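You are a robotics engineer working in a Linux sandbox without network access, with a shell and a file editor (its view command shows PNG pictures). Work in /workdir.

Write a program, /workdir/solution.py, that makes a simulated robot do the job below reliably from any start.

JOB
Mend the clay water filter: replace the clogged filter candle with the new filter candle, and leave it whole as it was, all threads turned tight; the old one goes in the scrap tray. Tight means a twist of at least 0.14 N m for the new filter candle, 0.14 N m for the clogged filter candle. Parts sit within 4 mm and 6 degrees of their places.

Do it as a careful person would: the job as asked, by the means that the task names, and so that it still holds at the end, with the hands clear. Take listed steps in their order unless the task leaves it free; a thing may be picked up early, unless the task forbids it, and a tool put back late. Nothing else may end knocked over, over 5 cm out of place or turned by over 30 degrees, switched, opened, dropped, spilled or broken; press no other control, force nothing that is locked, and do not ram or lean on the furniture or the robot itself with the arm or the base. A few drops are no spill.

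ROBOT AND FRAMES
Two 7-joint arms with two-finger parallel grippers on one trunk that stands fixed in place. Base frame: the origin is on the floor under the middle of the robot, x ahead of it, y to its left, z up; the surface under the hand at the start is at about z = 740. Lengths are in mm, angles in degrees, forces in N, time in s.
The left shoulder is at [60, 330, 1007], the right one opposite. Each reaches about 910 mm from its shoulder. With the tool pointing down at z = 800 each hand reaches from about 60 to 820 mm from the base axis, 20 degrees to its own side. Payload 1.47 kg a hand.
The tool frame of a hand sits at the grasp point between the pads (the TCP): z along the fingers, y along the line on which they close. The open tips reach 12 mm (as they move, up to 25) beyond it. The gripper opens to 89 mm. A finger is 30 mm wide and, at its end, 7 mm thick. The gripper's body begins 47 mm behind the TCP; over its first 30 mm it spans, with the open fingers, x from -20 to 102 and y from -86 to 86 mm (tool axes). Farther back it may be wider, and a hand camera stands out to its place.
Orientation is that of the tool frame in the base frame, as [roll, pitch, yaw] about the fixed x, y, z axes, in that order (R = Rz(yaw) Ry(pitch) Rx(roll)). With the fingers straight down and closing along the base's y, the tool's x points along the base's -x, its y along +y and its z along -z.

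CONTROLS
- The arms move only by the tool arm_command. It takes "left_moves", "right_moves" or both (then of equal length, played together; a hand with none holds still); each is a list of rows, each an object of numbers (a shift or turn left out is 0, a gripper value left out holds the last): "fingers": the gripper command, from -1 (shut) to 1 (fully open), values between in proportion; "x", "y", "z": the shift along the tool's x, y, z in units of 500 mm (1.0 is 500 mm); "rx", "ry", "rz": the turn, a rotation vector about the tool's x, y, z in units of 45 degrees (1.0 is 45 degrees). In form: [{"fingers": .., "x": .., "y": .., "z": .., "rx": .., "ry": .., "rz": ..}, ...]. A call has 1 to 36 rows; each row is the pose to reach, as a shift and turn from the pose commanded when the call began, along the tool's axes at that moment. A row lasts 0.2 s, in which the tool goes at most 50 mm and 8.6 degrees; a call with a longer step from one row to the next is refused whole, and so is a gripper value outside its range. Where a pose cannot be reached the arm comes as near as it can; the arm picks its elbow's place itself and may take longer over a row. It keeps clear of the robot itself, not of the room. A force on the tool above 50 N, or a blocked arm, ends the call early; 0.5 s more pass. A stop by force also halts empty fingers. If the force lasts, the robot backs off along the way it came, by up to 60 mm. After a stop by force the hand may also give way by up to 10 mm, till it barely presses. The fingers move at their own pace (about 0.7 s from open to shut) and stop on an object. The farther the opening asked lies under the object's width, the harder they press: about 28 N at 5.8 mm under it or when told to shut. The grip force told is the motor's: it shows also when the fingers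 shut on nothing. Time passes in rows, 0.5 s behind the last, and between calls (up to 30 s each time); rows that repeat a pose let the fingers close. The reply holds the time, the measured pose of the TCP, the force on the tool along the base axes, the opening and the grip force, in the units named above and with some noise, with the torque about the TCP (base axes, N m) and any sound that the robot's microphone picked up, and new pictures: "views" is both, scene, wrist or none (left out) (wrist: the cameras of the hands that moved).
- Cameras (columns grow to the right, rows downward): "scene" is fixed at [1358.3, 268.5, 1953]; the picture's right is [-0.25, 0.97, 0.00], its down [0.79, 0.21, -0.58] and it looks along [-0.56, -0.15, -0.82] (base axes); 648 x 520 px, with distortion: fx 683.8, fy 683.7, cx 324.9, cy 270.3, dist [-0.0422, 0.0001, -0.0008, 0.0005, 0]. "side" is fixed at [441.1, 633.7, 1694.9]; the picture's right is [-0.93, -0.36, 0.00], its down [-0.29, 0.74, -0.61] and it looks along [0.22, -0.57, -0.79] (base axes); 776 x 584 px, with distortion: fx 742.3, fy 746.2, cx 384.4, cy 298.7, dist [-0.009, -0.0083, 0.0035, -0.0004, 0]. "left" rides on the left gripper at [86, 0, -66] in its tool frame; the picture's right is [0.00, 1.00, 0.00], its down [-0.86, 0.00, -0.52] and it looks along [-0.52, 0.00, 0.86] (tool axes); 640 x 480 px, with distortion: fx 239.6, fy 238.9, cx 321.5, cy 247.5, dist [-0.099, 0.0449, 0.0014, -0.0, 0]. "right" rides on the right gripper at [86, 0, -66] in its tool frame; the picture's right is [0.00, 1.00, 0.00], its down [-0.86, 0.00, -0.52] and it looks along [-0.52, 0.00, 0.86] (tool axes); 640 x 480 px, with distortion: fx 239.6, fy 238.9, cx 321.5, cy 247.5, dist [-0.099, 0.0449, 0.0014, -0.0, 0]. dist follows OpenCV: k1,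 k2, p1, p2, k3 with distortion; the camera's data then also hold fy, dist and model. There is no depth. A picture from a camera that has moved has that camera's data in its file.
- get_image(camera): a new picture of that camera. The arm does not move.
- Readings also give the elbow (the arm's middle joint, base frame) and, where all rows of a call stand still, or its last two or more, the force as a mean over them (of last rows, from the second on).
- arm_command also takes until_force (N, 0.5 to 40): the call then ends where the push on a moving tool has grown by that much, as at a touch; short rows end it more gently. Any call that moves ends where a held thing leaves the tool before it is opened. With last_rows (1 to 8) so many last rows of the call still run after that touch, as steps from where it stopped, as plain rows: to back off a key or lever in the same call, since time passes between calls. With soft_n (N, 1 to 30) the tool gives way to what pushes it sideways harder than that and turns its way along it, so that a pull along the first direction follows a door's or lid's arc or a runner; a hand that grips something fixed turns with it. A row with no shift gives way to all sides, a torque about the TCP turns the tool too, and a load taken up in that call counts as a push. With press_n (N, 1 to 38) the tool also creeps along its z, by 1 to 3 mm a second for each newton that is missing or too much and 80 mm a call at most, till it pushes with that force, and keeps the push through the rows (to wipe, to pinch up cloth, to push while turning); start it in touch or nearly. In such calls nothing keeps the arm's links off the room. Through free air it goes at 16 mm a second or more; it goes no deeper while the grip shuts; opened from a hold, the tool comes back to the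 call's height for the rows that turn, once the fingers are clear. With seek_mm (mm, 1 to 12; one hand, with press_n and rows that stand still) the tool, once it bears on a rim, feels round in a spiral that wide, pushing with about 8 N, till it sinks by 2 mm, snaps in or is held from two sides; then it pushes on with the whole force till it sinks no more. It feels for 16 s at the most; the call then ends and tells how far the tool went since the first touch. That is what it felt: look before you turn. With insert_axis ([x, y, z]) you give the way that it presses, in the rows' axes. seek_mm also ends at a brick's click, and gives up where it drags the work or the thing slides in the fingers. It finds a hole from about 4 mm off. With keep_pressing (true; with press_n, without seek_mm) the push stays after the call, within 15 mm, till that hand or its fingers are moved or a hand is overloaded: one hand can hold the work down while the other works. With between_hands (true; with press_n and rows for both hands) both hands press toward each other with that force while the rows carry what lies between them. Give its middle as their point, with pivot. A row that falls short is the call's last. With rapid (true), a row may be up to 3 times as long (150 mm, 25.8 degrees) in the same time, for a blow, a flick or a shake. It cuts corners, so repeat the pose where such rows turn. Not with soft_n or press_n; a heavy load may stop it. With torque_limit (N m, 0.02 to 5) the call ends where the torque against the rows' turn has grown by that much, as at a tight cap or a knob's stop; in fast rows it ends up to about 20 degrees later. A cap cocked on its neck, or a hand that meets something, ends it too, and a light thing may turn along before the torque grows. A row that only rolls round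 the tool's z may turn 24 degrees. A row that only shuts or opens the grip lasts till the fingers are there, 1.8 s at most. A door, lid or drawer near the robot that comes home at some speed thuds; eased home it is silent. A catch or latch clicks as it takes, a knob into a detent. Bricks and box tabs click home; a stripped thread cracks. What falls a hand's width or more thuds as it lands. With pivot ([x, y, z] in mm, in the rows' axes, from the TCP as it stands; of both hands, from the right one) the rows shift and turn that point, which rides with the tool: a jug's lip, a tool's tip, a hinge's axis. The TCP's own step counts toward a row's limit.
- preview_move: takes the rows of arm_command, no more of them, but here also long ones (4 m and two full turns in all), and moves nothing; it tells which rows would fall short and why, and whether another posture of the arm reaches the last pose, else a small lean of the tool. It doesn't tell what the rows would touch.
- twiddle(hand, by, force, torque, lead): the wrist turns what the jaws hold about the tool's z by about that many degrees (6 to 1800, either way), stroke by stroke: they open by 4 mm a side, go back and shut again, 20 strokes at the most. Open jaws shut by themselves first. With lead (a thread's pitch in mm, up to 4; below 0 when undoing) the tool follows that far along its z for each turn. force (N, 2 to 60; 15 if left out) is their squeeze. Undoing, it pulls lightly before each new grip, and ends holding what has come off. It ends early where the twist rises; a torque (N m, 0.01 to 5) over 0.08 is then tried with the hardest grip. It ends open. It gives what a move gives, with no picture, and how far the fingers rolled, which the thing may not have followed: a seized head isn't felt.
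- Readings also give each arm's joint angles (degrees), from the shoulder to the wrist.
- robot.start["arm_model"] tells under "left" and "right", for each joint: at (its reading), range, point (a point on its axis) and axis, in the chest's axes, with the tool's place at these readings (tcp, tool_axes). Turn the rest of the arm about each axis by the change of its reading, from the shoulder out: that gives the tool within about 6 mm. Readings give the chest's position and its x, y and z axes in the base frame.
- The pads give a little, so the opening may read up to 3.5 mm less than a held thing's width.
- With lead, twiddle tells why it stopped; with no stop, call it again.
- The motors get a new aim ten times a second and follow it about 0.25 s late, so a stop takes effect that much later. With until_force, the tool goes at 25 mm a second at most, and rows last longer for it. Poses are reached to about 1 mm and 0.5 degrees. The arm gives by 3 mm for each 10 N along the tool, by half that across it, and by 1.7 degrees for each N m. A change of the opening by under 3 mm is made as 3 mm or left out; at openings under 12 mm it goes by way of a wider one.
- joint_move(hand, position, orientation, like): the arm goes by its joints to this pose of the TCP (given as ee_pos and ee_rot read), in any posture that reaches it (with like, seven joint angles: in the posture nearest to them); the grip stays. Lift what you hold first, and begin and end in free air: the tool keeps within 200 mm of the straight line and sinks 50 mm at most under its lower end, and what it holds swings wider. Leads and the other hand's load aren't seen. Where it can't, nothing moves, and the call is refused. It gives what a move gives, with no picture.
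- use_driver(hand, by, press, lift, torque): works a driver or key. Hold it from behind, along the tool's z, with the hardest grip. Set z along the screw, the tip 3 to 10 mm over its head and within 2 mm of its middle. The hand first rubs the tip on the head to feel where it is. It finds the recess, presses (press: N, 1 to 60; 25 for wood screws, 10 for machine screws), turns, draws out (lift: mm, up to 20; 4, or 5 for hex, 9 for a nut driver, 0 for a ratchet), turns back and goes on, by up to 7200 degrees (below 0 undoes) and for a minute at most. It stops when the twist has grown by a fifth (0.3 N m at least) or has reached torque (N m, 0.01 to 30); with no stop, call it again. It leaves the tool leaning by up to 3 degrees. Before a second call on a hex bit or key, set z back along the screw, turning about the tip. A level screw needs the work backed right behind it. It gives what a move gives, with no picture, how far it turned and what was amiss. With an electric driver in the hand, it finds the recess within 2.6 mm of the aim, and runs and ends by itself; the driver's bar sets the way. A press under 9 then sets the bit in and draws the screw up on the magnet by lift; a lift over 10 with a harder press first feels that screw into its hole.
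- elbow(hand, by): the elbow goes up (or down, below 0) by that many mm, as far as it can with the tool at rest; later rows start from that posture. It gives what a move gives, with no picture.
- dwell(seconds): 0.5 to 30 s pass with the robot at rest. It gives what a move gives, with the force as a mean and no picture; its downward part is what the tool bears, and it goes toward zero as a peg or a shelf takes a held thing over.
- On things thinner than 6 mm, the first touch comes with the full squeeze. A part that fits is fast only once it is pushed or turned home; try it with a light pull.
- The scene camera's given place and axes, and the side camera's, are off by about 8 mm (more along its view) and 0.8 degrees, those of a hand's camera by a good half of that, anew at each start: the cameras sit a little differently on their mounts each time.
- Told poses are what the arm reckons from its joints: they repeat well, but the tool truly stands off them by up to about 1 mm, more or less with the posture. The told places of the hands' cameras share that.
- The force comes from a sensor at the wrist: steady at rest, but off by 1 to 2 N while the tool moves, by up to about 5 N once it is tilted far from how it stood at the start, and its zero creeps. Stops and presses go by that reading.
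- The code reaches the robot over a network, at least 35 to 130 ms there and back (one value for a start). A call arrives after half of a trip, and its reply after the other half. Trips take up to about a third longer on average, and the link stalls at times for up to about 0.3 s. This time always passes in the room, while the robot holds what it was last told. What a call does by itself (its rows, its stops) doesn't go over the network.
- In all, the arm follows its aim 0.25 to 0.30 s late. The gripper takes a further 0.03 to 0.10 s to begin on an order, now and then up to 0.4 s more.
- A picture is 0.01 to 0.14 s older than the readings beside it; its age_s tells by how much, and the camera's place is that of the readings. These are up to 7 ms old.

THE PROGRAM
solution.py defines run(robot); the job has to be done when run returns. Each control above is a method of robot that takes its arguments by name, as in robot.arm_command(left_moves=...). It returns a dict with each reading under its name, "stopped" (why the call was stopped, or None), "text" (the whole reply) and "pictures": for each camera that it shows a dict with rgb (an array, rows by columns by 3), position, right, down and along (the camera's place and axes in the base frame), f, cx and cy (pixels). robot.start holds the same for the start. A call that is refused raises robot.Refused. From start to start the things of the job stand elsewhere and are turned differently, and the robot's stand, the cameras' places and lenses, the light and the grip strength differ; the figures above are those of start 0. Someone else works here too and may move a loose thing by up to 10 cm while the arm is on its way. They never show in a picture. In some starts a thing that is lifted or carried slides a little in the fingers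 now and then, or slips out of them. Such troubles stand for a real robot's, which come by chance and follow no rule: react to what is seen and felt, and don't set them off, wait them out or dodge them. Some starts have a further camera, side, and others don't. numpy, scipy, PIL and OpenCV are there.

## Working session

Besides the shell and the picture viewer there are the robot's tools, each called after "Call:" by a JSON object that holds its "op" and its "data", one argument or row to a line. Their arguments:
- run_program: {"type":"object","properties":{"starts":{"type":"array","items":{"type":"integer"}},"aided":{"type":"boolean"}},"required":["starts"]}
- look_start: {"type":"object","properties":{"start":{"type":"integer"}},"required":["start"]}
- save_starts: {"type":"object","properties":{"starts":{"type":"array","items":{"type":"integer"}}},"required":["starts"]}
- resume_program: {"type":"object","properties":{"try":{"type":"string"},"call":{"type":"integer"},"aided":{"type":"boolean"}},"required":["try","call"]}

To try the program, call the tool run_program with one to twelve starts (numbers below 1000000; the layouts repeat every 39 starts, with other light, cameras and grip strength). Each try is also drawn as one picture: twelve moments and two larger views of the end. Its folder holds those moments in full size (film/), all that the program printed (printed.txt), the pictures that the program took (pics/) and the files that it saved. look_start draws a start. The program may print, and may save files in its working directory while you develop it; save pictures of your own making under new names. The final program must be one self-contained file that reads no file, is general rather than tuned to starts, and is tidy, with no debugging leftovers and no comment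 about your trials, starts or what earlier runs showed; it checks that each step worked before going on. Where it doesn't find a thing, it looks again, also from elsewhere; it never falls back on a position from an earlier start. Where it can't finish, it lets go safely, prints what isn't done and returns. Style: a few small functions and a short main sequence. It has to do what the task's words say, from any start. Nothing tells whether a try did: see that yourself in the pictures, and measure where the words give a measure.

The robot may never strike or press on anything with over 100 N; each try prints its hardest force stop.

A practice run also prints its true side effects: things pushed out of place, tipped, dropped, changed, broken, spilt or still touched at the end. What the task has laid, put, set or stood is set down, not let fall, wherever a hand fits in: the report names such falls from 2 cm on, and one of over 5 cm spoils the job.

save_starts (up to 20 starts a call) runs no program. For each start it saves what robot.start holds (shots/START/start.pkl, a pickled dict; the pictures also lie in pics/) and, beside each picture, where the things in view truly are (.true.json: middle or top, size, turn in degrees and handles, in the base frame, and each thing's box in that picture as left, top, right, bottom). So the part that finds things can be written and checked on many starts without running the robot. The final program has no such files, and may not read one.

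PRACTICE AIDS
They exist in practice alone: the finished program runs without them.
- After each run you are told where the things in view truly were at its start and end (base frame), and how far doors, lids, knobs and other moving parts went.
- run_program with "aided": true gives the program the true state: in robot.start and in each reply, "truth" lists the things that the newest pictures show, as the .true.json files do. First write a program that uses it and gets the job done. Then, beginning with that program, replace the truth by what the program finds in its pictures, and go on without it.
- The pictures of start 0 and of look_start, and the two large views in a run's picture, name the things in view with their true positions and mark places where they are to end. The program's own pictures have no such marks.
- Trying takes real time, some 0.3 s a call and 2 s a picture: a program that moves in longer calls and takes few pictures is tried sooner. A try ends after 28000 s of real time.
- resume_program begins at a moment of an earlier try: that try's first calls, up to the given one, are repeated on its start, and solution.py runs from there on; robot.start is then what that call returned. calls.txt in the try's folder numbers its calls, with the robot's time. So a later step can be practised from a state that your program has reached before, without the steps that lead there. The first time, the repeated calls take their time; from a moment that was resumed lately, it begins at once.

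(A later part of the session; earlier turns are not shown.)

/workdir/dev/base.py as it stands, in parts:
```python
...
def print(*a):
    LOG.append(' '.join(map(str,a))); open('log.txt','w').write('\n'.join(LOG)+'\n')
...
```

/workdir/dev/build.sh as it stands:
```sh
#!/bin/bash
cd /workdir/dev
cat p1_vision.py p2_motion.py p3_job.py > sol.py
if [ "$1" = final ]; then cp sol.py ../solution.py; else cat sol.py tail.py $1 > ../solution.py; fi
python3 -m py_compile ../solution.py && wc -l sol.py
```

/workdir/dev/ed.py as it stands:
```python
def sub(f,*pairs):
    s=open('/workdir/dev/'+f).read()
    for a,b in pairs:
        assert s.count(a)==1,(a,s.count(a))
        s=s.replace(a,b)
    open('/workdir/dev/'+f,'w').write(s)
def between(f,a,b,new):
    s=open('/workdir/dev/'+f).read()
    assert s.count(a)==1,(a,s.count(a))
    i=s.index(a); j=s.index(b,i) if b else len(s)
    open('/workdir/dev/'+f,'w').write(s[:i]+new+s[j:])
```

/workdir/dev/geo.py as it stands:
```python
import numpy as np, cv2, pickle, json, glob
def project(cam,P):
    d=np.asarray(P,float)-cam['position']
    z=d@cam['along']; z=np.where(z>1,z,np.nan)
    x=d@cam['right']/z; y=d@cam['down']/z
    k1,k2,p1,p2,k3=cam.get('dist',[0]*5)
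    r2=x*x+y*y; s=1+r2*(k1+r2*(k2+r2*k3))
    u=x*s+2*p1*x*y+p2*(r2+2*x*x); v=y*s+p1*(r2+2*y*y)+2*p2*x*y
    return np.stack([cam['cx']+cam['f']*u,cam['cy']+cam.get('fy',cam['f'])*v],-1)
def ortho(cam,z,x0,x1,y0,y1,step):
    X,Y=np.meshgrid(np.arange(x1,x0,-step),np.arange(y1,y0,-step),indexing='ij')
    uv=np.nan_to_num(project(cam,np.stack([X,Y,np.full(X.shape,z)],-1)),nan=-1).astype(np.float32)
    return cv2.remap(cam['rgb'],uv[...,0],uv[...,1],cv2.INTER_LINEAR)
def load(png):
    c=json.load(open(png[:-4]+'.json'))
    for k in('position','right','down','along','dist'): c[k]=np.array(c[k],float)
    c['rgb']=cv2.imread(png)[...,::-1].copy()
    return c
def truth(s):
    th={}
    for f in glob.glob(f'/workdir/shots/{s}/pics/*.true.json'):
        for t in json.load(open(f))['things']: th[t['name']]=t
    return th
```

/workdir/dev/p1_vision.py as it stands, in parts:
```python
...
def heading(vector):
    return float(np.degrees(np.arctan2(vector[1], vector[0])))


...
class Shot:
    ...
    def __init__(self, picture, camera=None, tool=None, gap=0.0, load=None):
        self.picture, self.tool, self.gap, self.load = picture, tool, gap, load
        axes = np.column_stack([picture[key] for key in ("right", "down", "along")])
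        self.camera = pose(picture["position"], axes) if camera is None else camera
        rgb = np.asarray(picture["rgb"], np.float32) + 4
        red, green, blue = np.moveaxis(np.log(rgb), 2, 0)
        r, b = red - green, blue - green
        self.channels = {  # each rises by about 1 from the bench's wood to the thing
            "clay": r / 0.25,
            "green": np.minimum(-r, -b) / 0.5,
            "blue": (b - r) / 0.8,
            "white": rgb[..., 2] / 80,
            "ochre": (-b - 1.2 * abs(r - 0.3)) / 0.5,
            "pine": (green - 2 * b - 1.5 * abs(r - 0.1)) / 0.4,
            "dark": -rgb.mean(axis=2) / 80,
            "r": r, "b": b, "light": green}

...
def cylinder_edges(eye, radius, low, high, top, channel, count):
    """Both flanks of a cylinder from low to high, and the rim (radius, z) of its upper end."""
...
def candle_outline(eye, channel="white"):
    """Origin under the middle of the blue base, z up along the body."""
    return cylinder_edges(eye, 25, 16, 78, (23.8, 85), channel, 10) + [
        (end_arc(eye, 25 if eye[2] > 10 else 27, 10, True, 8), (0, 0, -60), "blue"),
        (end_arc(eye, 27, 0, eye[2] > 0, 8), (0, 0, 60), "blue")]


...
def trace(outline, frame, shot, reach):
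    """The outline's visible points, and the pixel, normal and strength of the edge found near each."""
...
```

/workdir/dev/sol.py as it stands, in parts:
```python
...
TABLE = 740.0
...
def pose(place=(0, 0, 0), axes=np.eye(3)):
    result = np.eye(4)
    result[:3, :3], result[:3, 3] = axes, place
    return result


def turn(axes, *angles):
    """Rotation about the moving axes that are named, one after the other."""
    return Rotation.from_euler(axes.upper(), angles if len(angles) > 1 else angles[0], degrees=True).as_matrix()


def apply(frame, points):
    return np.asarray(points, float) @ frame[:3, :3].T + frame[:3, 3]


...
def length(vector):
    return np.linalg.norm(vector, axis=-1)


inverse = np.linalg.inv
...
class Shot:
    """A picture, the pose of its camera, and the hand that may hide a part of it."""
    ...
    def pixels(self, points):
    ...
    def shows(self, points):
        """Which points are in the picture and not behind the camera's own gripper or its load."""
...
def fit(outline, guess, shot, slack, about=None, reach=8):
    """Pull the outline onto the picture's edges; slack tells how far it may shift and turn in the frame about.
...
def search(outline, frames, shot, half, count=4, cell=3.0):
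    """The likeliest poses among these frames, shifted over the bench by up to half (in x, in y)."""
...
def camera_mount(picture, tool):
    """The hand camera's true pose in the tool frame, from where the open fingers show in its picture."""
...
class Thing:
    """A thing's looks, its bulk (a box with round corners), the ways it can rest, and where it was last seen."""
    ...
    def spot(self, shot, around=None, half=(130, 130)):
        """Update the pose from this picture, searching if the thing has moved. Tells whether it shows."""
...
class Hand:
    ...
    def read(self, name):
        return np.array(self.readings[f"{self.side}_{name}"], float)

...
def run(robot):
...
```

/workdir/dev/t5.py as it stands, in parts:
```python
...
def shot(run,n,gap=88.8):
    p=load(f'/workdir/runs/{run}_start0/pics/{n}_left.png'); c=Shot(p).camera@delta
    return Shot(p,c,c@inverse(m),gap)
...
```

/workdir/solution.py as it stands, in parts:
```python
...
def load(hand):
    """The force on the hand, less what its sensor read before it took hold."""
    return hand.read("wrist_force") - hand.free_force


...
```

View /workdir/runs/009_start3/film.png

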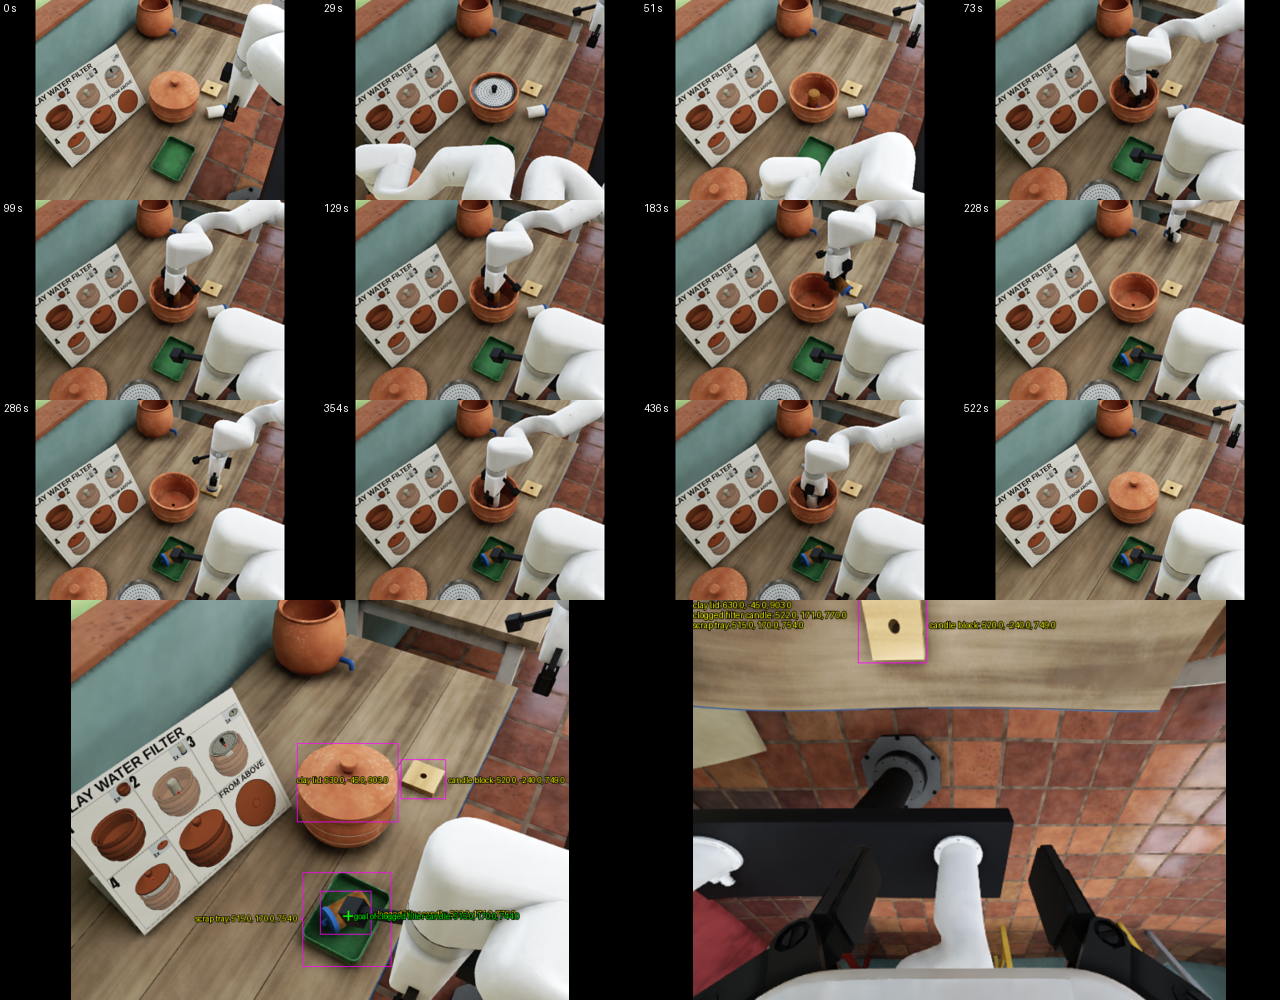

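```bash
cd /workdir/runs; for s in 0 1 2 3; do stat -c '%y %n' 009_start$s/solution.py 009_start$s/log.txt 009_start$s/film.png $(ls 009_start$s/pics/*.png | sed -n '5p;$p'); done | cut -c12-19,36-; nproc; cd ../dev; python3 - <<'E'
import pickle,numpy as np
d=pickle.load(open('/workdir/shots/0/start.pkl','rb'))
for k,v in d['arm_model']['right'].items(): print(k,np.round(v,2).tolist())
E
```

```text
09:25:54 009_start0/solution.py
10:19:05 009_start0/log.txt
00:00:00 009_start0/film.png
00:00:00 009_start0/pics/001_right.png
00:00:00 009_start0/pics/936_right.png
09:25:55 009_start1/solution.py
09:30:01 009_start1/log.txt
00:00:00 009_start1/film.png
00:00:00 009_start1/pics/001_right.png
00:00:00 009_start1/pics/105_left.png
09:25:56 009_start2/solution.py
09:47:54 009_start2/log.txt
00:00:00 009_start2/film.png
00:00:00 009_start2/pics/001_right.png
00:00:00 009_start2/pics/577_left.png
09:25:55 009_start3/solution.py
09:41:00 009_start3/log.txt
00:00:00 009_start3/film.png
00:00:00 009_start3/pics/001_right.png
00:00:00 009_start3/pics/388_left.png
2
at [79.22, -33.64, -45.74, 121.14, -23.62, 84.27, -138.81]
range [[-175.0, 175.0], [-116.0, 118.0], [-175.0, 175.0], [-3.0, 181.0], [-175.0, 175.0], [-95.0, 178.0], [-175.0, 175.0]]
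point [[60.0, -330.0, 0.0], [60.0, -330.0, 0.0], [29.6, -489.5, 243.9], [72.3, -466.5, 264.2], [354.4, -260.6, 300.8], [354.4, -260.6, 300.8], [411.7, -210.7, 203.8]]
axis [[0.0, 0.0, 1.0], [-0.98, 0.19, 0.0], [-0.1, -0.54, 0.83], [-0.57, 0.72, 0.4], [0.75, 0.66, -0.1], [-0.66, 0.75, -0.0], [0.0, -0.0, -1.0]]Traceback (most recent call last):
  File "<stdin>", line 3, in <module>
    return _wrapfunc(a, 'round', decimals=decimals, out=out)
    return _wrapit(obj, method, *args, **kwds)
    result = getattr(arr, method)(*args, **kwds)
numpy._core._exceptions._UFuncOutputCastingError: Cannot cast ufunc 'multiply' output from dtype('float64') to dtype('bool') with casting rule 'same_kind'
```

```bash
cd /workdir/dev; cat > ds.py <<'E'
from sol import *
from geo import load
import glob,pickle,re,sys,os
np.set_printoptions(precision=2,suppress=True,linewidth=170)
def data(run):
    """yield dict(shot, kind, name, truth, line, file) for each spot/hold of a run"""
    L=open(run+'/log.txt').read().split('\n')
    pics=sorted(f for f in glob.glob(run+'/pics/*.png') if not f.split('/')[-1].startswith('000'))
    pics.sort(key=lambda f:int(f.split('/')[-1].split('_')[0]))
    mounts={};last={}
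    for l in L:
        m=re.match(r'MOUNT (\w) (.*)',l)
        if m:
            v=np.array(m[2].split(),float); mounts[m[1]]=v[:16].reshape(4,4); last[m[1]]=v[16:].reshape(4,4),88.7
    if not mounts:
        s=int(run.split('start')[-1]); d=pickle.load(open(f'/workdir/shots/{s}/start.pkl','rb'))
        for side in('left','right'):
            T=pose(d[side+'_ee_pos'],turn('zyx',*d[side+'_ee_rot'][::-1])); mounts[side[0]]=camera_mount(d['pictures'][side],T); last[side[0]]=T,88.7
    k=0;cur=None
    for l in L:
        m=re.match(r'#\d+ \[\d+\] (\w) .*?p\[(.*?)\] r\[(.*?)\].* g([\d.]+)',l)
        if m:
            p=np.array(m[2].split(),float); r=np.array(m[3].split(),float); last[m[1]]=pose(p,turn('zyx',*r[::-1])),float(m[4])
        m=re.match(r'#(\d+) image (\w)',l)
        if m:
            cur=(pics[k],m[2],*last[m[2]],int(m[1])) if k<len(pics) else None; k+=1
        m=re.match(r'\s+(spot|hold) (.*?) (True|False|\[)',l)
        if m and cur:
            t=re.search(r'T\[(.*?)\] y(\S+) t(\S+)',l)
            f,side,T,g,n=cur
            yield dict(file=f,n=n,kind=m[1],name=m[2],line=l,tool=T,gap=g,shot=(lambda f=f,T=T,side=side,g=g:Shot(load(f),T@mounts[side],T,g)),
                       truth=np.array(t[1].split(','),float) if t else None,yaw=float(t[2]) if t else None,tilt=float(t[3]) if t else None)
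def draw(shot,outline,frame,img=None,col=(0,255,0),z=2,marks=True):
    import cv2
    if img is None: img=cv2.resize(shot.picture['rgb'][...,::-1],None,fx=z,fy=z,interpolation=cv2.INTER_CUBIC)
    for chain,inner,ch in outline(apply(inverse(frame),shot.camera[:3,3])):
        P=apply(frame,chain); px=(shot.pixels(P)+0.5)*z-0.5
        for p,s in zip(px,shot.shows(P)): cv2.circle(img,tuple(np.round(p).astype(int)),1,col if s else (0,0,255),-1)
    return img
E
cat > t10.py <<'E'
from ds import *
import cv2
ims=[]
D=list(data('/workdir/runs/009_start2'))
for d in D:
    if d['name']=='jar' and d['truth'] is not None and len(ims)<2:
        ims.append(draw(d['shot'](),jar_outline,pose(d['truth']-(0,0,68)),z=1))
for d in D:
    if 'candle' in d['name'] and d['tilt']==0 and d['kind']=='spot' and len(ims)<4:
        ims.append(draw(d['shot'](),candle_outline,pose(d['truth']-(0,0,37)),z=1))
cv2.imwrite('z.png',np.vstack([np.hstack(ims[:2]),np.hstack(ims[2:4])]))
E
python3 t10.py
```

```text
(no output)
```

View /workdir/dev/z.png

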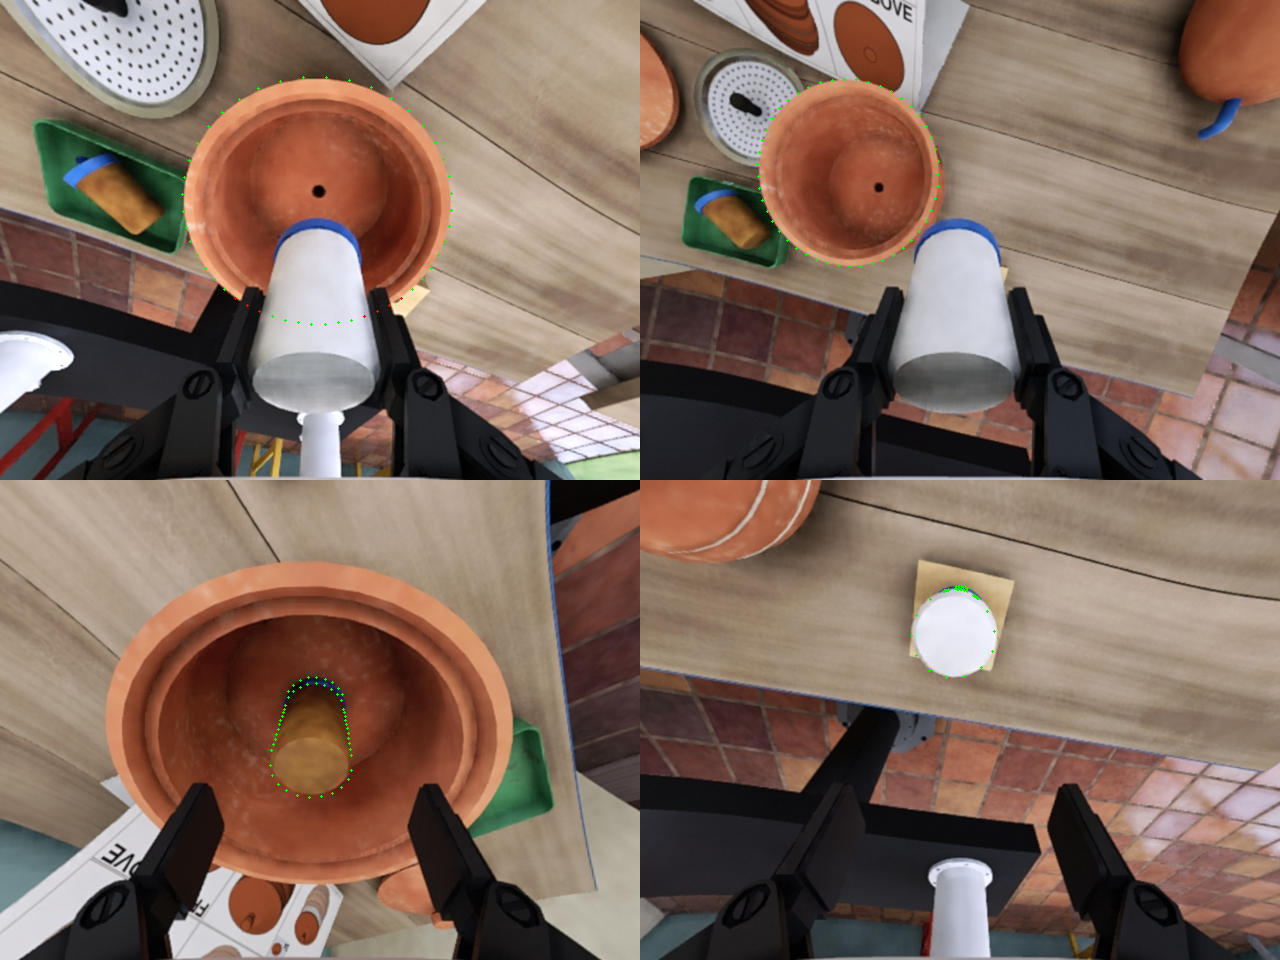

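```bash
cd /workdir/dev; cat > t10.py <<'E'
from ds import *
import cv2
D=list(data('/workdir/runs/009_start2'))
d=[d for d in D if d['name']=='jar'][0]; sh=d['shot']()
tr=pose(d['truth']-(0,0,68))
print(fit(jar_outline,tr,sh,(10,10,.5,.3,.3,.01)))
for g in search(jar_outline,[pose((622.6,-54.4,740))],sh,(130,130)):
    p,s=fit(jar_outline,g,sh,(10,10,.5,.3,.3,.01)); print(g[:3,3],p[:3,3],s)
print(np.round(sh.channels['r'][70:110,318],2))
print(np.round(sh.channels['r'][200,180:215],2))
E
python3 t10.py
```

```text
(array([[  1.  ,   0.  ,   0.  , 629.46],
       [  0.  ,   1.  ,  -0.  , -48.72],
       [ -0.  ,   0.  ,   1.  , 739.55],
       [  0.  ,   0.  ,   0.  ,   1.  ]]), np.float64(0.7619047619047619))
[622.6 -51.4 740. ] [621.78 -50.69 739.92] 0.3170731707317073
[637.6 -42.4 740. ] [639.5  -40.74 739.96] 0.13636363636363635
[601.6 -45.4 740. ] [603.32 -45.99 739.95] 0.2
[616.6 -66.4 740. ] [617.81 -63.24 739.92] 0.225
[0.27 0.28 0.27 0.27 0.29 0.29 0.31 0.43 0.38 0.29 0.32 0.34 0.35 0.35 0.34 0.34 0.35 0.35 0.34 0.34 0.34 0.35 0.37 0.41 0.43 0.43 0.43 0.44 0.47 0.57 0.65 0.61 0.6
 0.62 0.62 0.61 0.6  0.59 0.58 0.56]
[-0.68 -0.63 -0.41 -0.01  0.18  0.27  0.31  0.33  0.34  0.34  0.34  0.34  0.35  0.36  0.37  0.37  0.37  0.38  0.41  0.46  0.5   0.53  0.55  0.56  0.56  0.55  0.53  0.52
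  0.5   0.5   0.49  0.5   0.49  0.5   0.52]
```

```bash
cd /workdir/dev; cat > t11.py <<'E'
from ds import *
import sol,time
H={'jar':(jar_outline,68),'lid':(lid_outline,35),'filter':(filter_outline,68)}
chs={'r':None,
 'rg':lambda rgb:(rgb[...,0]-rgb[...,1])/40,
 'rgclip':lambda rgb:np.minimum(rgb[...,0]-rgb[...,1],70)/35,
 'sqrt':lambda rgb:np.minimum(np.sqrt(rgb[...,0])-np.sqrt(rgb[...,1]),2.8)/1.3,
 'sqrt3':lambda rgb:np.minimum(np.sqrt(rgb[...,0])-np.sqrt(rgb[...,1]),3.2)/1.4,}
res={k:[] for k in chs}
rng=np.random.default_rng(0)
for run in sorted(glob.glob('/workdir/runs/00[89]_start*')):
  if run.endswith('009_start1'): continue
  for d in data(run):
    if d['name'] in H and d['truth'] is not None and d['tilt']<3 and d['kind']=='spot' and d['truth'][2]<1000:
        sh=d['shot'](); out,h=H[d['name']]; tr=d['truth']-(0,0,h); row=[]
        a=rng.uniform(0,7); g=pose(tr+(8*np.cos(a),8*np.sin(a),0))
        for k,f in chs.items():
            if f: sh.channels['clay']=f(np.asarray(sh.picture['rgb'],np.float32))
            t=Thing('x',out,(104,104),104,(0,2*h),[pose((0,0,tr[2]-TABLE))]); t.pose=g
            sol_fit=sol.fit; shares=[]
            sol.fit=lambda *a,**k:(lambda r:(shares.append(r[1]),r)[1])(sol_fit(*a,**k))
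            ok=t.spot(sh); sol.fit=sol_fit
            e=length((t.pose[:3,3]-tr)[:2]); row+= [max(shares),e]; res[k].append((d['name'],max(shares),e,shares[0]))
        print(run[-10:],d['name'][:3],np.round(row,2))
for k in chs:
    for n in H: 
        a=np.array([r[1:] for r in res[k] if r[0]==n]); print(k,n,a.mean(0),a[:,0].min(),a[:,1].max())
E
python3 t11.py | tail -60
```

```text
008_start0 fil [0.65 6.81 0.7  4.13 0.7  4.13 0.7  5.14 0.7  5.07]
008_start0 lid [0.77 1.17 0.98 1.77 0.98 1.78 0.92 1.56 0.92 1.54]
008_start0 lid [1.   0.56 1.   1.35 1.   1.32 1.   1.01 1.   1.06]
008_start1 fil [0.72 0.61 0.86 1.7  0.86 1.74 0.86 1.77 0.84 1.63]
008_start1 lid [0.81 1.31 0.96 1.59 0.96 1.59 0.83 1.46 0.83 1.46]
008_start1 lid [1.   0.33 1.   1.11 1.   1.11 1.   0.74 1.   0.73]
008_start2 lid [0.81 2.82 0.98 2.76 0.98 2.76 0.92 2.8  0.92 2.8 ]
008_start2 lid [0.96 2.11 1.   2.59 1.   2.59 0.98 2.39 0.98 2.37]
008_start5 fil [0.69 5.52 0.76 3.61 0.76 3.63 0.72 4.28 0.74 4.24]
008_start5 lid [0.85 1.6  0.96 1.77 0.96 1.79 0.88 1.68 0.9  1.67]
008_start5 lid [0.94 1.57 1.   2.35 1.   2.33 1.   2.02 0.98 2.02]
009_start0 fil [0.68 6.88 0.7  4.22 0.7  4.23 0.74 5.37 0.7  5.24]
009_start0 lid [0.81 1.05 0.98 1.53 0.98 1.54 0.88 1.42 0.88 1.41]
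009_start0 lid [0.98 0.74 1.   1.45 1.   1.41 1.   1.18 1.   1.19]
009_start0 jar [0.81 1.19 0.83 0.7  0.83 0.57 0.79 0.88 0.79 0.94]
009_start0 jar [0.8  0.91 0.83 1.12 0.83 1.08 0.83 1.02 0.83 1.02]
009_start0 jar [0.78 0.96 0.83 1.25 0.83 1.21 0.8  1.05 0.8  1.06]
009_start0 jar [0.69 0.76 0.82 0.71 0.82 0.58 0.73 0.67 0.8  0.68]
009_start0 jar [0.68 1.42 0.82 0.88 0.82 0.82 0.75 1.23 0.73 1.26]
009_start2 lid [0.85 2.83 0.98 2.88 0.98 2.88 0.87 2.83 0.87 2.82]
009_start2 lid [0.98 2.25 1.   2.65 1.   2.65 1.   2.48 1.   2.47]
009_start2 jar [0.76 0.6  0.83 0.93 0.83 0.88 0.79 0.75 0.79 0.76]
009_start2 jar [0.62 1.02 0.77 0.89 0.77 0.89 0.71 0.53 0.71 0.52]
009_start2 jar [0.57 1.66 0.61 1.29 0.61 1.29 0.57 1.46 0.57 1.46]
009_start2 jar [0.79 0.54 0.81 1.23 0.81 1.22 0.79 0.8  0.79 0.77]
009_start2 jar [0.3  8.   0.95 1.9  0.98 1.88 0.72 1.91 0.72 1.91]
009_start2 jar [0.54 2.04 0.93 2.28 0.93 2.28 0.76 2.17 0.76 2.17]
009_start2 jar [0.66 1.88 0.9  2.18 0.9  2.18 0.73 2.01 0.73 2.01]
009_start2 lid [0.96 2.38 1.   2.88 1.   2.88 1.   2.7  1.   2.69]
009_start2 lid [0.73 2.01 0.94 2.14 0.96 2.13 0.85 2.07 0.85 2.07]
009_start3 fil [0.64 6.26 0.76 4.35 0.76 4.42 0.71 5.3  0.71 5.2 ]
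009_start3 lid [0.9  1.59 1.   1.61 1.   1.61 0.92 1.62 0.92 1.62]
009_start3 lid [1.   0.85 1.   1.61 1.   1.61 0.98 1.36 0.98 1.36]
009_start3 jar [0.8  0.99 0.8  0.89 0.8  0.89 0.8  1.   0.8  1.  ]
009_start3 jar [0.29 8.   0.93 0.58 0.9  0.57 0.82 0.93 0.82 0.94]
009_start3 jar [0.32 8.   0.95 0.88 0.9  0.9  0.71 0.91 0.71 0.91]
009_start3 lid [1.   0.97 1.   1.73 1.   1.73 1.   1.41 1.   1.41]
009_start3 lid [0.85 1.43 0.98 1.37 1.   1.37 0.92 1.4  0.94 1.4 ]
r jar [0.63 2.53 0.32] 0.2926829268292683 8.000000000000027
r lid [0.9  1.53 0.87] 0.7291666666666666 2.832147921816985
r filter [0.68 5.21 0.64] 0.6379310344827587 6.879181518121091
rg jar [0.84 1.18 0.84] 0.6097560975609756 2.2823066611197236
rg lid [0.99 1.95 0.99] 0.9375 2.879228313637984
rg filter [0.76 3.6  0.76] 0.7017543859649122 4.352394041652998
rgclip jar [0.84 1.15 0.78] 0.6097560975609756 2.2823052134333723
rgclip lid [0.99 1.95 0.99] 0.9583333333333334 2.879541192179955
rgclip filter [0.76 3.63 0.76] 0.7017543859649122 4.41936083479185
sqrt jar [0.75 1.15 0.58] 0.575 2.174797662174106
sqrt lid [0.94 1.79 0.94] 0.8333333333333334 2.8272253325632324
sqrt filter [0.75 4.37 0.74] 0.7017543859649122 5.372839402527067
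sqrt3 jar [0.76 1.16 0.46] 0.575 2.1747799587381413
sqrt3 lid [0.94 1.78 0.94] 0.8333333333333334 2.8248277710571816
sqrt3 filter [0.74 4.28 0.74] 0.7017543859649122 5.244388019023975
```

```bash
cd /workdir/dev; python3 - <<'E'
from ed import *
sub('p1_vision.py',('"clay": r / 0.25,','"clay": (rgb[..., 0] - rgb[..., 1]) / 40,'))
E
./build.sh; cat > t12.py <<'E'
from ds import *
import cv2
ims=[]
for run in sorted(glob.glob('/workdir/runs/009_start[023]')):
  for d in data(run):
    if 'candle' in d['name'] and d['truth'] is not None and d['tilt']==0 and d['kind']=='spot' and d['truth'][2] in (795,809) and d['n']<200:
        sh=d['shot'](); out=old_candle_outline if 'clog' in d['name'] else candle_outline
        tr=pose(d['truth']-(0,0,37)); p,s=fit(out,tr,sh,(10,10,.01,.01,.01,.01))
        row=[]
        for k in range(5):
            o=lambda eye:[out(eye)[k]]
            m=trace(o,p,sh,4)
            if len(m)==0: row.append(np.nan); continue
            e=((m[:,3:5]-sh.pixels(apply(p,m[:,:3])))*m[:,5:7]).sum(1)
            dist=apply(inverse(sh.camera),apply(p,m[:,:3]))[:,2]
            row.append(np.median(e*dist/240))
        print(run[-7:],d['n'],d['name'][:3],(p-tr)[:2,3],round(s,2),np.round(row,2), apply(inverse(p),sh.camera[:3,3]))
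        if length(apply(inverse(p),sh.camera[:3,3])[:2])>60:
            im=draw(sh,out,p,z=4); c=(sh.pixels(apply(p,(0,0,55)))*4).astype(int); ims.append(im[c[1]-320:c[1]+320,c[0]-220:c[0]+220])
cv2.imwrite('z.png',np.hstack(ims[:3]))
E
python3 t12.py
```

```text
935 sol.py
_start0 36 clo [0.42 1.5 ] 0.63 [ 0.08  0.17 -1.95  3.71 -0.15] [-55.11 -75.78 200.07]
_start0 114 new [-0.3  -0.02] 0.74 [ 0.   -0.   -0.34  1.99 -0.14] [ 26.68   1.03 232.52]
_start0 117 new [-1.13 -0.18] 0.5 [ 0.14 -0.3  -2.49  3.6  -0.08] [ 86.19  15.61 196.86]
_start2 36 clo [0.5  0.83] 0.63 [-0.05  0.06 -2.33  3.25 -0.14] [-58.51 -74.93 192.72]
_start2 112 new [ 0.42 -0.41] 0.76 [ 0.01 -0.02 -0.24  2.08 -0.03] [ 26.79   0.32 225.97]
_start2 115 new [-0.71 -0.63] 0.57 [ 0.03 -0.18 -2.42  3.52 -0.04] [ 86.1   13.99 191.32]
_start3 36 clo [0.95 0.57] 0.63 [ 0.13  0.01 -1.9   3.52 -0.21] [-58.48 -73.48 199.36]
_start3 159 new [ 0.04 -0.51] 0.78 [-0.06  0.02  0.07  2.02 -0.06] [ 25.94   1.83 231.44]
_start3 162 new [-0.74 -0.2 ] 0.5 [ 0.15 -0.   -2.33  3.61 -0.33] [ 85.53  11.96 197.65]
```

View /workdir/dev/z.png

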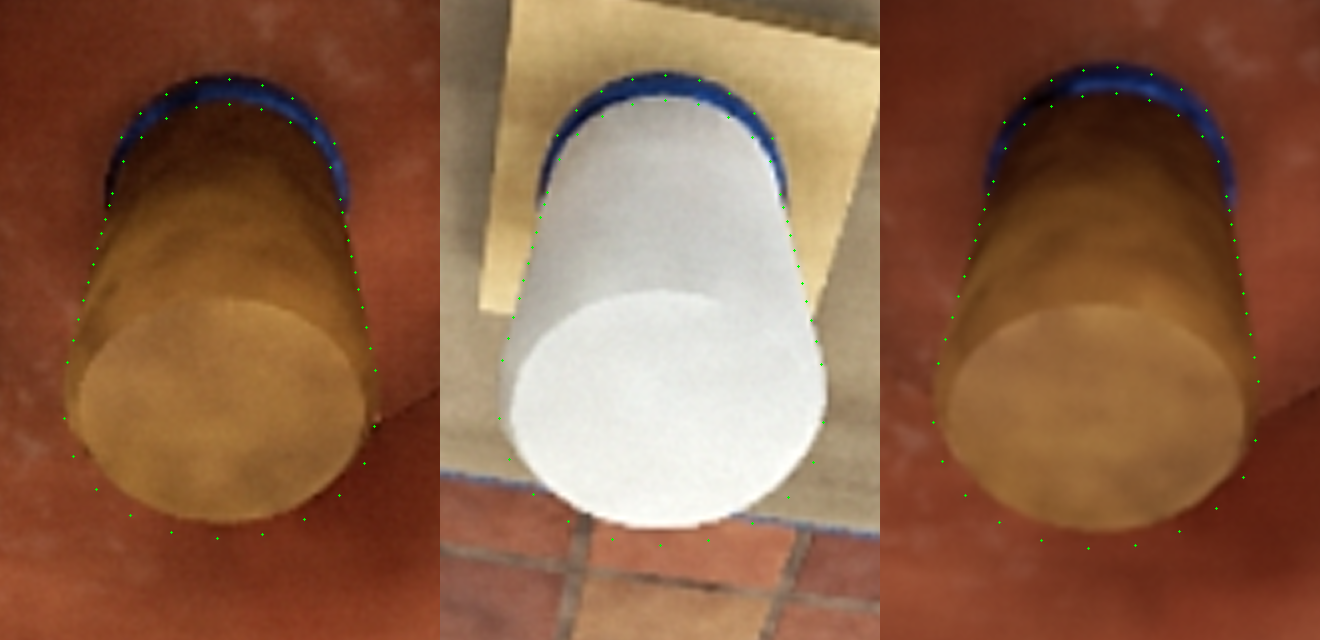

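```bash
cd /workdir/dev; python3 - <<'E'
from ed import *
sub('p1_vision.py',("cylinder_edges(eye, 25, 16, 78, (23.8, 85), channel, 10)","cylinder_edges(eye, 25, 16, 76, (24, 82), channel, 10)"),
("""10, True, 8), (0, 0, -60), "blue"),""","""10, True, 8), (0, 0, 60), "unblue"),"""),
("""            "blue": (b - r) / 0.8,
""","""            "blue": (b - r) / 0.8, "unblue": (r - b) / 0.8,
"""))
E
./build.sh; cat > t12.py <<'E'
from ds import *
import cv2
ims=[]
for run in sorted(glob.glob('/workdir/runs/009_start[023]')):
  for d in data(run):
    if 'candle' in d['name'] and d['truth'] is not None and d['n']<200 and d['n']>2:
        sh=d['shot'](); out=old_candle_outline if 'clog' in d['name'] else candle_outline
        if d['kind']=='spot':
            m=re.search(r'ax\[(.*?)\]',d['line']); ax=np.array(m[1].split(','),float); yaw=heading(ax)
        else:
            yaw=heading(d['tool'][:3,0]) if abs(d['tool'][2,0])<0.5 else heading(d['tool'][:3,0])
            if d['tilt']>10 and abs(d['tool'][2,2])<0.5: yaw=heading(-d['tool'][:3,2])
        tilt=d['tilt']+(0.4 if d['tilt']==91 else 0)
        tr=pose(d['truth'],turn('zy',yaw,tilt))@pose((0,0,-37))
        p,s=fit(out,tr,sh,(10,10,.01,.01,.01,.01)) if d['kind']=='spot' else fit(out,tr,sh,(4,1,4,.5,2,.5),d['tool'])
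        row=[]
        for k in range(5):
            o=lambda eye:[out(eye)[k]]
            m=trace(o,p,sh,5)
            if len(m)==0: row.append(np.nan); continue
            e=((m[:,3:5]-sh.pixels(apply(p,m[:,:3])))*m[:,5:7]).sum(1)
            dist=apply(inverse(sh.camera),apply(p,m[:,:3]))[:,2]
            row.append(np.median(e*dist/240))
        print(run[-6:],d['n'],d['kind'],d['name'][:3],d['tilt'],'err(own axes)',tr[:3,:3].T@(apply(p,(0,0,37))-d['truth']),round(s,2),np.round(row,1), apply(inverse(p),sh.camera[:3,3]).round())
E
python3 t12.py
```

```text
935 sol.py
start0 36 spot clo 0.0 err(own axes) [-1.17 -0.46 -0.  ] 0.98 [-0.   0.2 -0.1  0.  -0.4] [ 93.  -3. 200.]
start0 82 hold clo 68.0 err(own axes) [-0.72 -0.88  1.06] 0.89 [ 0.3  0.1 -0.2 -0.1 -0. ] [-82.   2. 148.]
start0 88 spot clo 91.0 err(own axes) [-0.   -0.09  0.19] 0.46 [ 0.2  1.5  1.9 -0.   1.5] [-209.    9.   10.]
start0 90 spot clo 91.0 err(own axes) [-0.    0.23  0.08] 0.43 [ 0.1  1.6  1.9 -0.   1.5] [-199.    6.    5.]
start0 92 spot new 91.0 err(own axes) [ 0.01 -0.1  -0.21] 0.83 [ 0.  -0.   1.3  0.1 -0.1] [-198.   19.    9.]
start0 96 spot new 91.0 err(own axes) [-0.01  0.06  0.58] 0.96 [-0.1 -0.1 -0.1  0.4 -0.3] [-99.  -2. 162.]
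start0 105 hold new 70.0 err(own axes) [ 0.13 -0.14 -0.12] 0.7 [ 0.  -0.   0.1  0.  -1.2] [-39.  -1. 163.]
start0 108 hold new 2.0 err(own axes) [ 0.45  0.22 -0.79] 0.52 [ 0.2  0.8  0.   0.  -0.9] [-38.  -1. 163.]
start0 114 spot new 0.0 err(own axes) [-0.21  0.33  0.  ] 0.91 [ 0.1  0.1  0.2 -0.3 -0. ] [ 13. -23. 233.]
start0 117 spot new 0.0 err(own axes) [-0.09  0.2  -0.  ] 0.78 [-0.1 -1.  -0.2  0.2 -1.1] [ 84.  22. 197.]
start0 126 hold new 1.0 err(own axes) [0.79 0.02 1.39] 0.98 [-0.1 -0.  -0.1  0.6 -0. ] [ 88.  -2. 132.]
start0 129 hold new 1.0 err(own axes) [-0.11  0.38  1.51] 0.93 [-0.1 -0.  -0.1  0.6 -0. ] [ 88.  -2. 132.]
start2 36 spot clo 0.0 err(own axes) [-0.84  0.   -0.  ] 0.93 [-0.2 -0.1 -0.4  0.  -0.2] [ 94. -14. 193.]
start2 83 hold clo 73.0 err(own axes) [-0.76 -0.06  1.43] 0.85 [ 0.2  0.1 -0.3 -0.1  0.1] [-82.   3. 139.]
start2 89 spot clo 91.0 err(own axes) [-0.03 -0.74  1.36] 0.48 [1.3 0.  1.4 0.  2.1] [-199.    1.    9.]
start2 91 spot new 91.0 err(own axes) [ 0.01  0.16 -0.27] 0.83 [ 0.  -0.   1.4  0.1 -0.3] [-191.  -15.   11.]
start2 94 spot new 91.0 err(own axes) [-0.02  0.26  0.68] 0.98 [-0.1 -0.1 -0.1  0.5 -0.4] [-92.  -3. 160.]
start2 103 hold new 70.0 err(own axes) [-0.08 -0.06 -0.74] 0.63 [ 0.8  0.6  0.1  0.  -1. ] [-34.  -3. 161.]
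start2 106 hold new 2.0 err(own axes) [ 1.08  0.62 -1.02] 0.59 [-0.1  0.3  0.1 -0.  -1. ] [-35.  -3. 161.]
start2 112 spot new 0.0 err(own axes) [-0.54  0.5   0.  ] 0.93 [-0.   0.1  0.2 -0.3  0. ] [-25.  -9. 226.]
start2 115 spot new 0.0 err(own axes) [ 0.18 -0.3  -0.  ] 0.85 [-0.1 -0.6 -0.3  0.5 -0.9] [ 85.  17. 191.]
start2 132 hold new 1.0 err(own axes) [ 0.11 -0.39  1.28] 0.8 [-0.  -0.1  0.1  0.8  0. ] [ 88.  -3. 126.]
start2 135 hold new 0.0 err(own axes) [-0.26 -0.43  1.52] 0.91 [-0.  -0.  -0.   0.7 -0. ] [ 89.  -3. 126.]
start3 36 spot clo 0.0 err(own axes) [-1.2   0.19  0.  ] 0.89 [ 0.1  0.1 -0.1 -0.1 -0.1] [ 93.  11. 199.]
start3 81 hold clo 75.0 err(own axes) [-0.36 -0.49  1.06] 0.89 [-0.1  0.1 -0.1  0.   0. ] [-83.   4. 147.]
start3 86 hold clo 70.0 err(own axes) [0.92 0.27 0.41] 0.84 [-0.1 -0.1  0.2  0.1 -0. ] [-86.   4. 146.]
start3 93 spot clo 91.0 err(own axes) [-0.04 -0.19  1.43] 0.76 [0.1 1.2 0.8 0.3 0.1] [-150.  -18.  133.]
start3 95 spot clo 91.0 err(own axes) [-0.04 -0.13  1.5 ] 0.89 [ 0.  -0.1  0.1  0.3  0.1] [-99.  -2. 162.]
start3 107 hold clo 75.0 err(own axes) [ 0.91  0.08 -0.58] 0.85 [-0.  -0.1  0.1  0.6 -0.1] [-40.  -4. 164.]
start3 114 spot clo 91.0 err(own axes) [-0.02 -0.76  0.71] 0.43 [1.9 0.  1.9 0.  2.2] [-204.    4.   11.]
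start3 116 spot new 91.0 err(own axes) [ 0.03 -0.47 -1.13] 0.78 [-0.   0.   2.8  0.1 -0.9] [-196.   -1.   53.]
start3 120 spot new 91.0 err(own axes) [ 0.04 -0.25 -1.5 ] 0.85 [-0.  -0.   0.3  0.1 -1.1] [-133.    4.  -38.]
start3 128 hold new 90.0 err(own axes) [ 0.18 -0.3  -1.02] 0.39 [ 0.   0.  -0.5  0.5 -0.2] [-71.  -3. 112.]
start3 134 spot new 91.0 err(own axes) [-0.01  0.1   0.24] 0.83 [ 0.1  0.2  1.4  0.3 -0.1] [-195.    7.    6.]
start3 138 spot new 91.0 err(own axes) [-0.03  0.7   1.15] 0.98 [-0.1 -0.1  0.1  0.6  0. ] [-100.   -3.  161.]
start3 147 hold new 71.0 err(own axes) [-0.51 -0.38  0.1 ] 0.67 [ 0.   0.6  0.1 -0.  -1.2] [-42.  -4. 160.]
start3 150 hold new 1.0 err(own axes) [-0.27  0.39  0.33] 0.46 [ 1.2 -0.8  0.1  0.  -1.1] [-41.  -4. 161.]
start3 159 spot new 0.0 err(own axes) [0.29 0.23 0.  ] 0.93 [ 0.1  0.1  0.4 -0.6  0. ] [-20.  17. 231.]
start3 162 spot new 0.0 err(own axes) [ 0.14 -0.04 -0.  ] 0.78 [-0.1 -0.6 -0.2  0.3 -1. ] [ 83.  19. 198.]
start3 170 hold new 2.0 err(own axes) [ 1.38 -0.44  1.55] 0.82 [-0.8 -0.2  0.   0.5 -0.1] [ 85.  -3. 133.]
start3 174 hold new 1.0 err(own axes) [0.61 0.3  1.54] 0.93 [-0.1 -0.  -0.   0.5 -0.1] [ 89.  -4. 131.]
```

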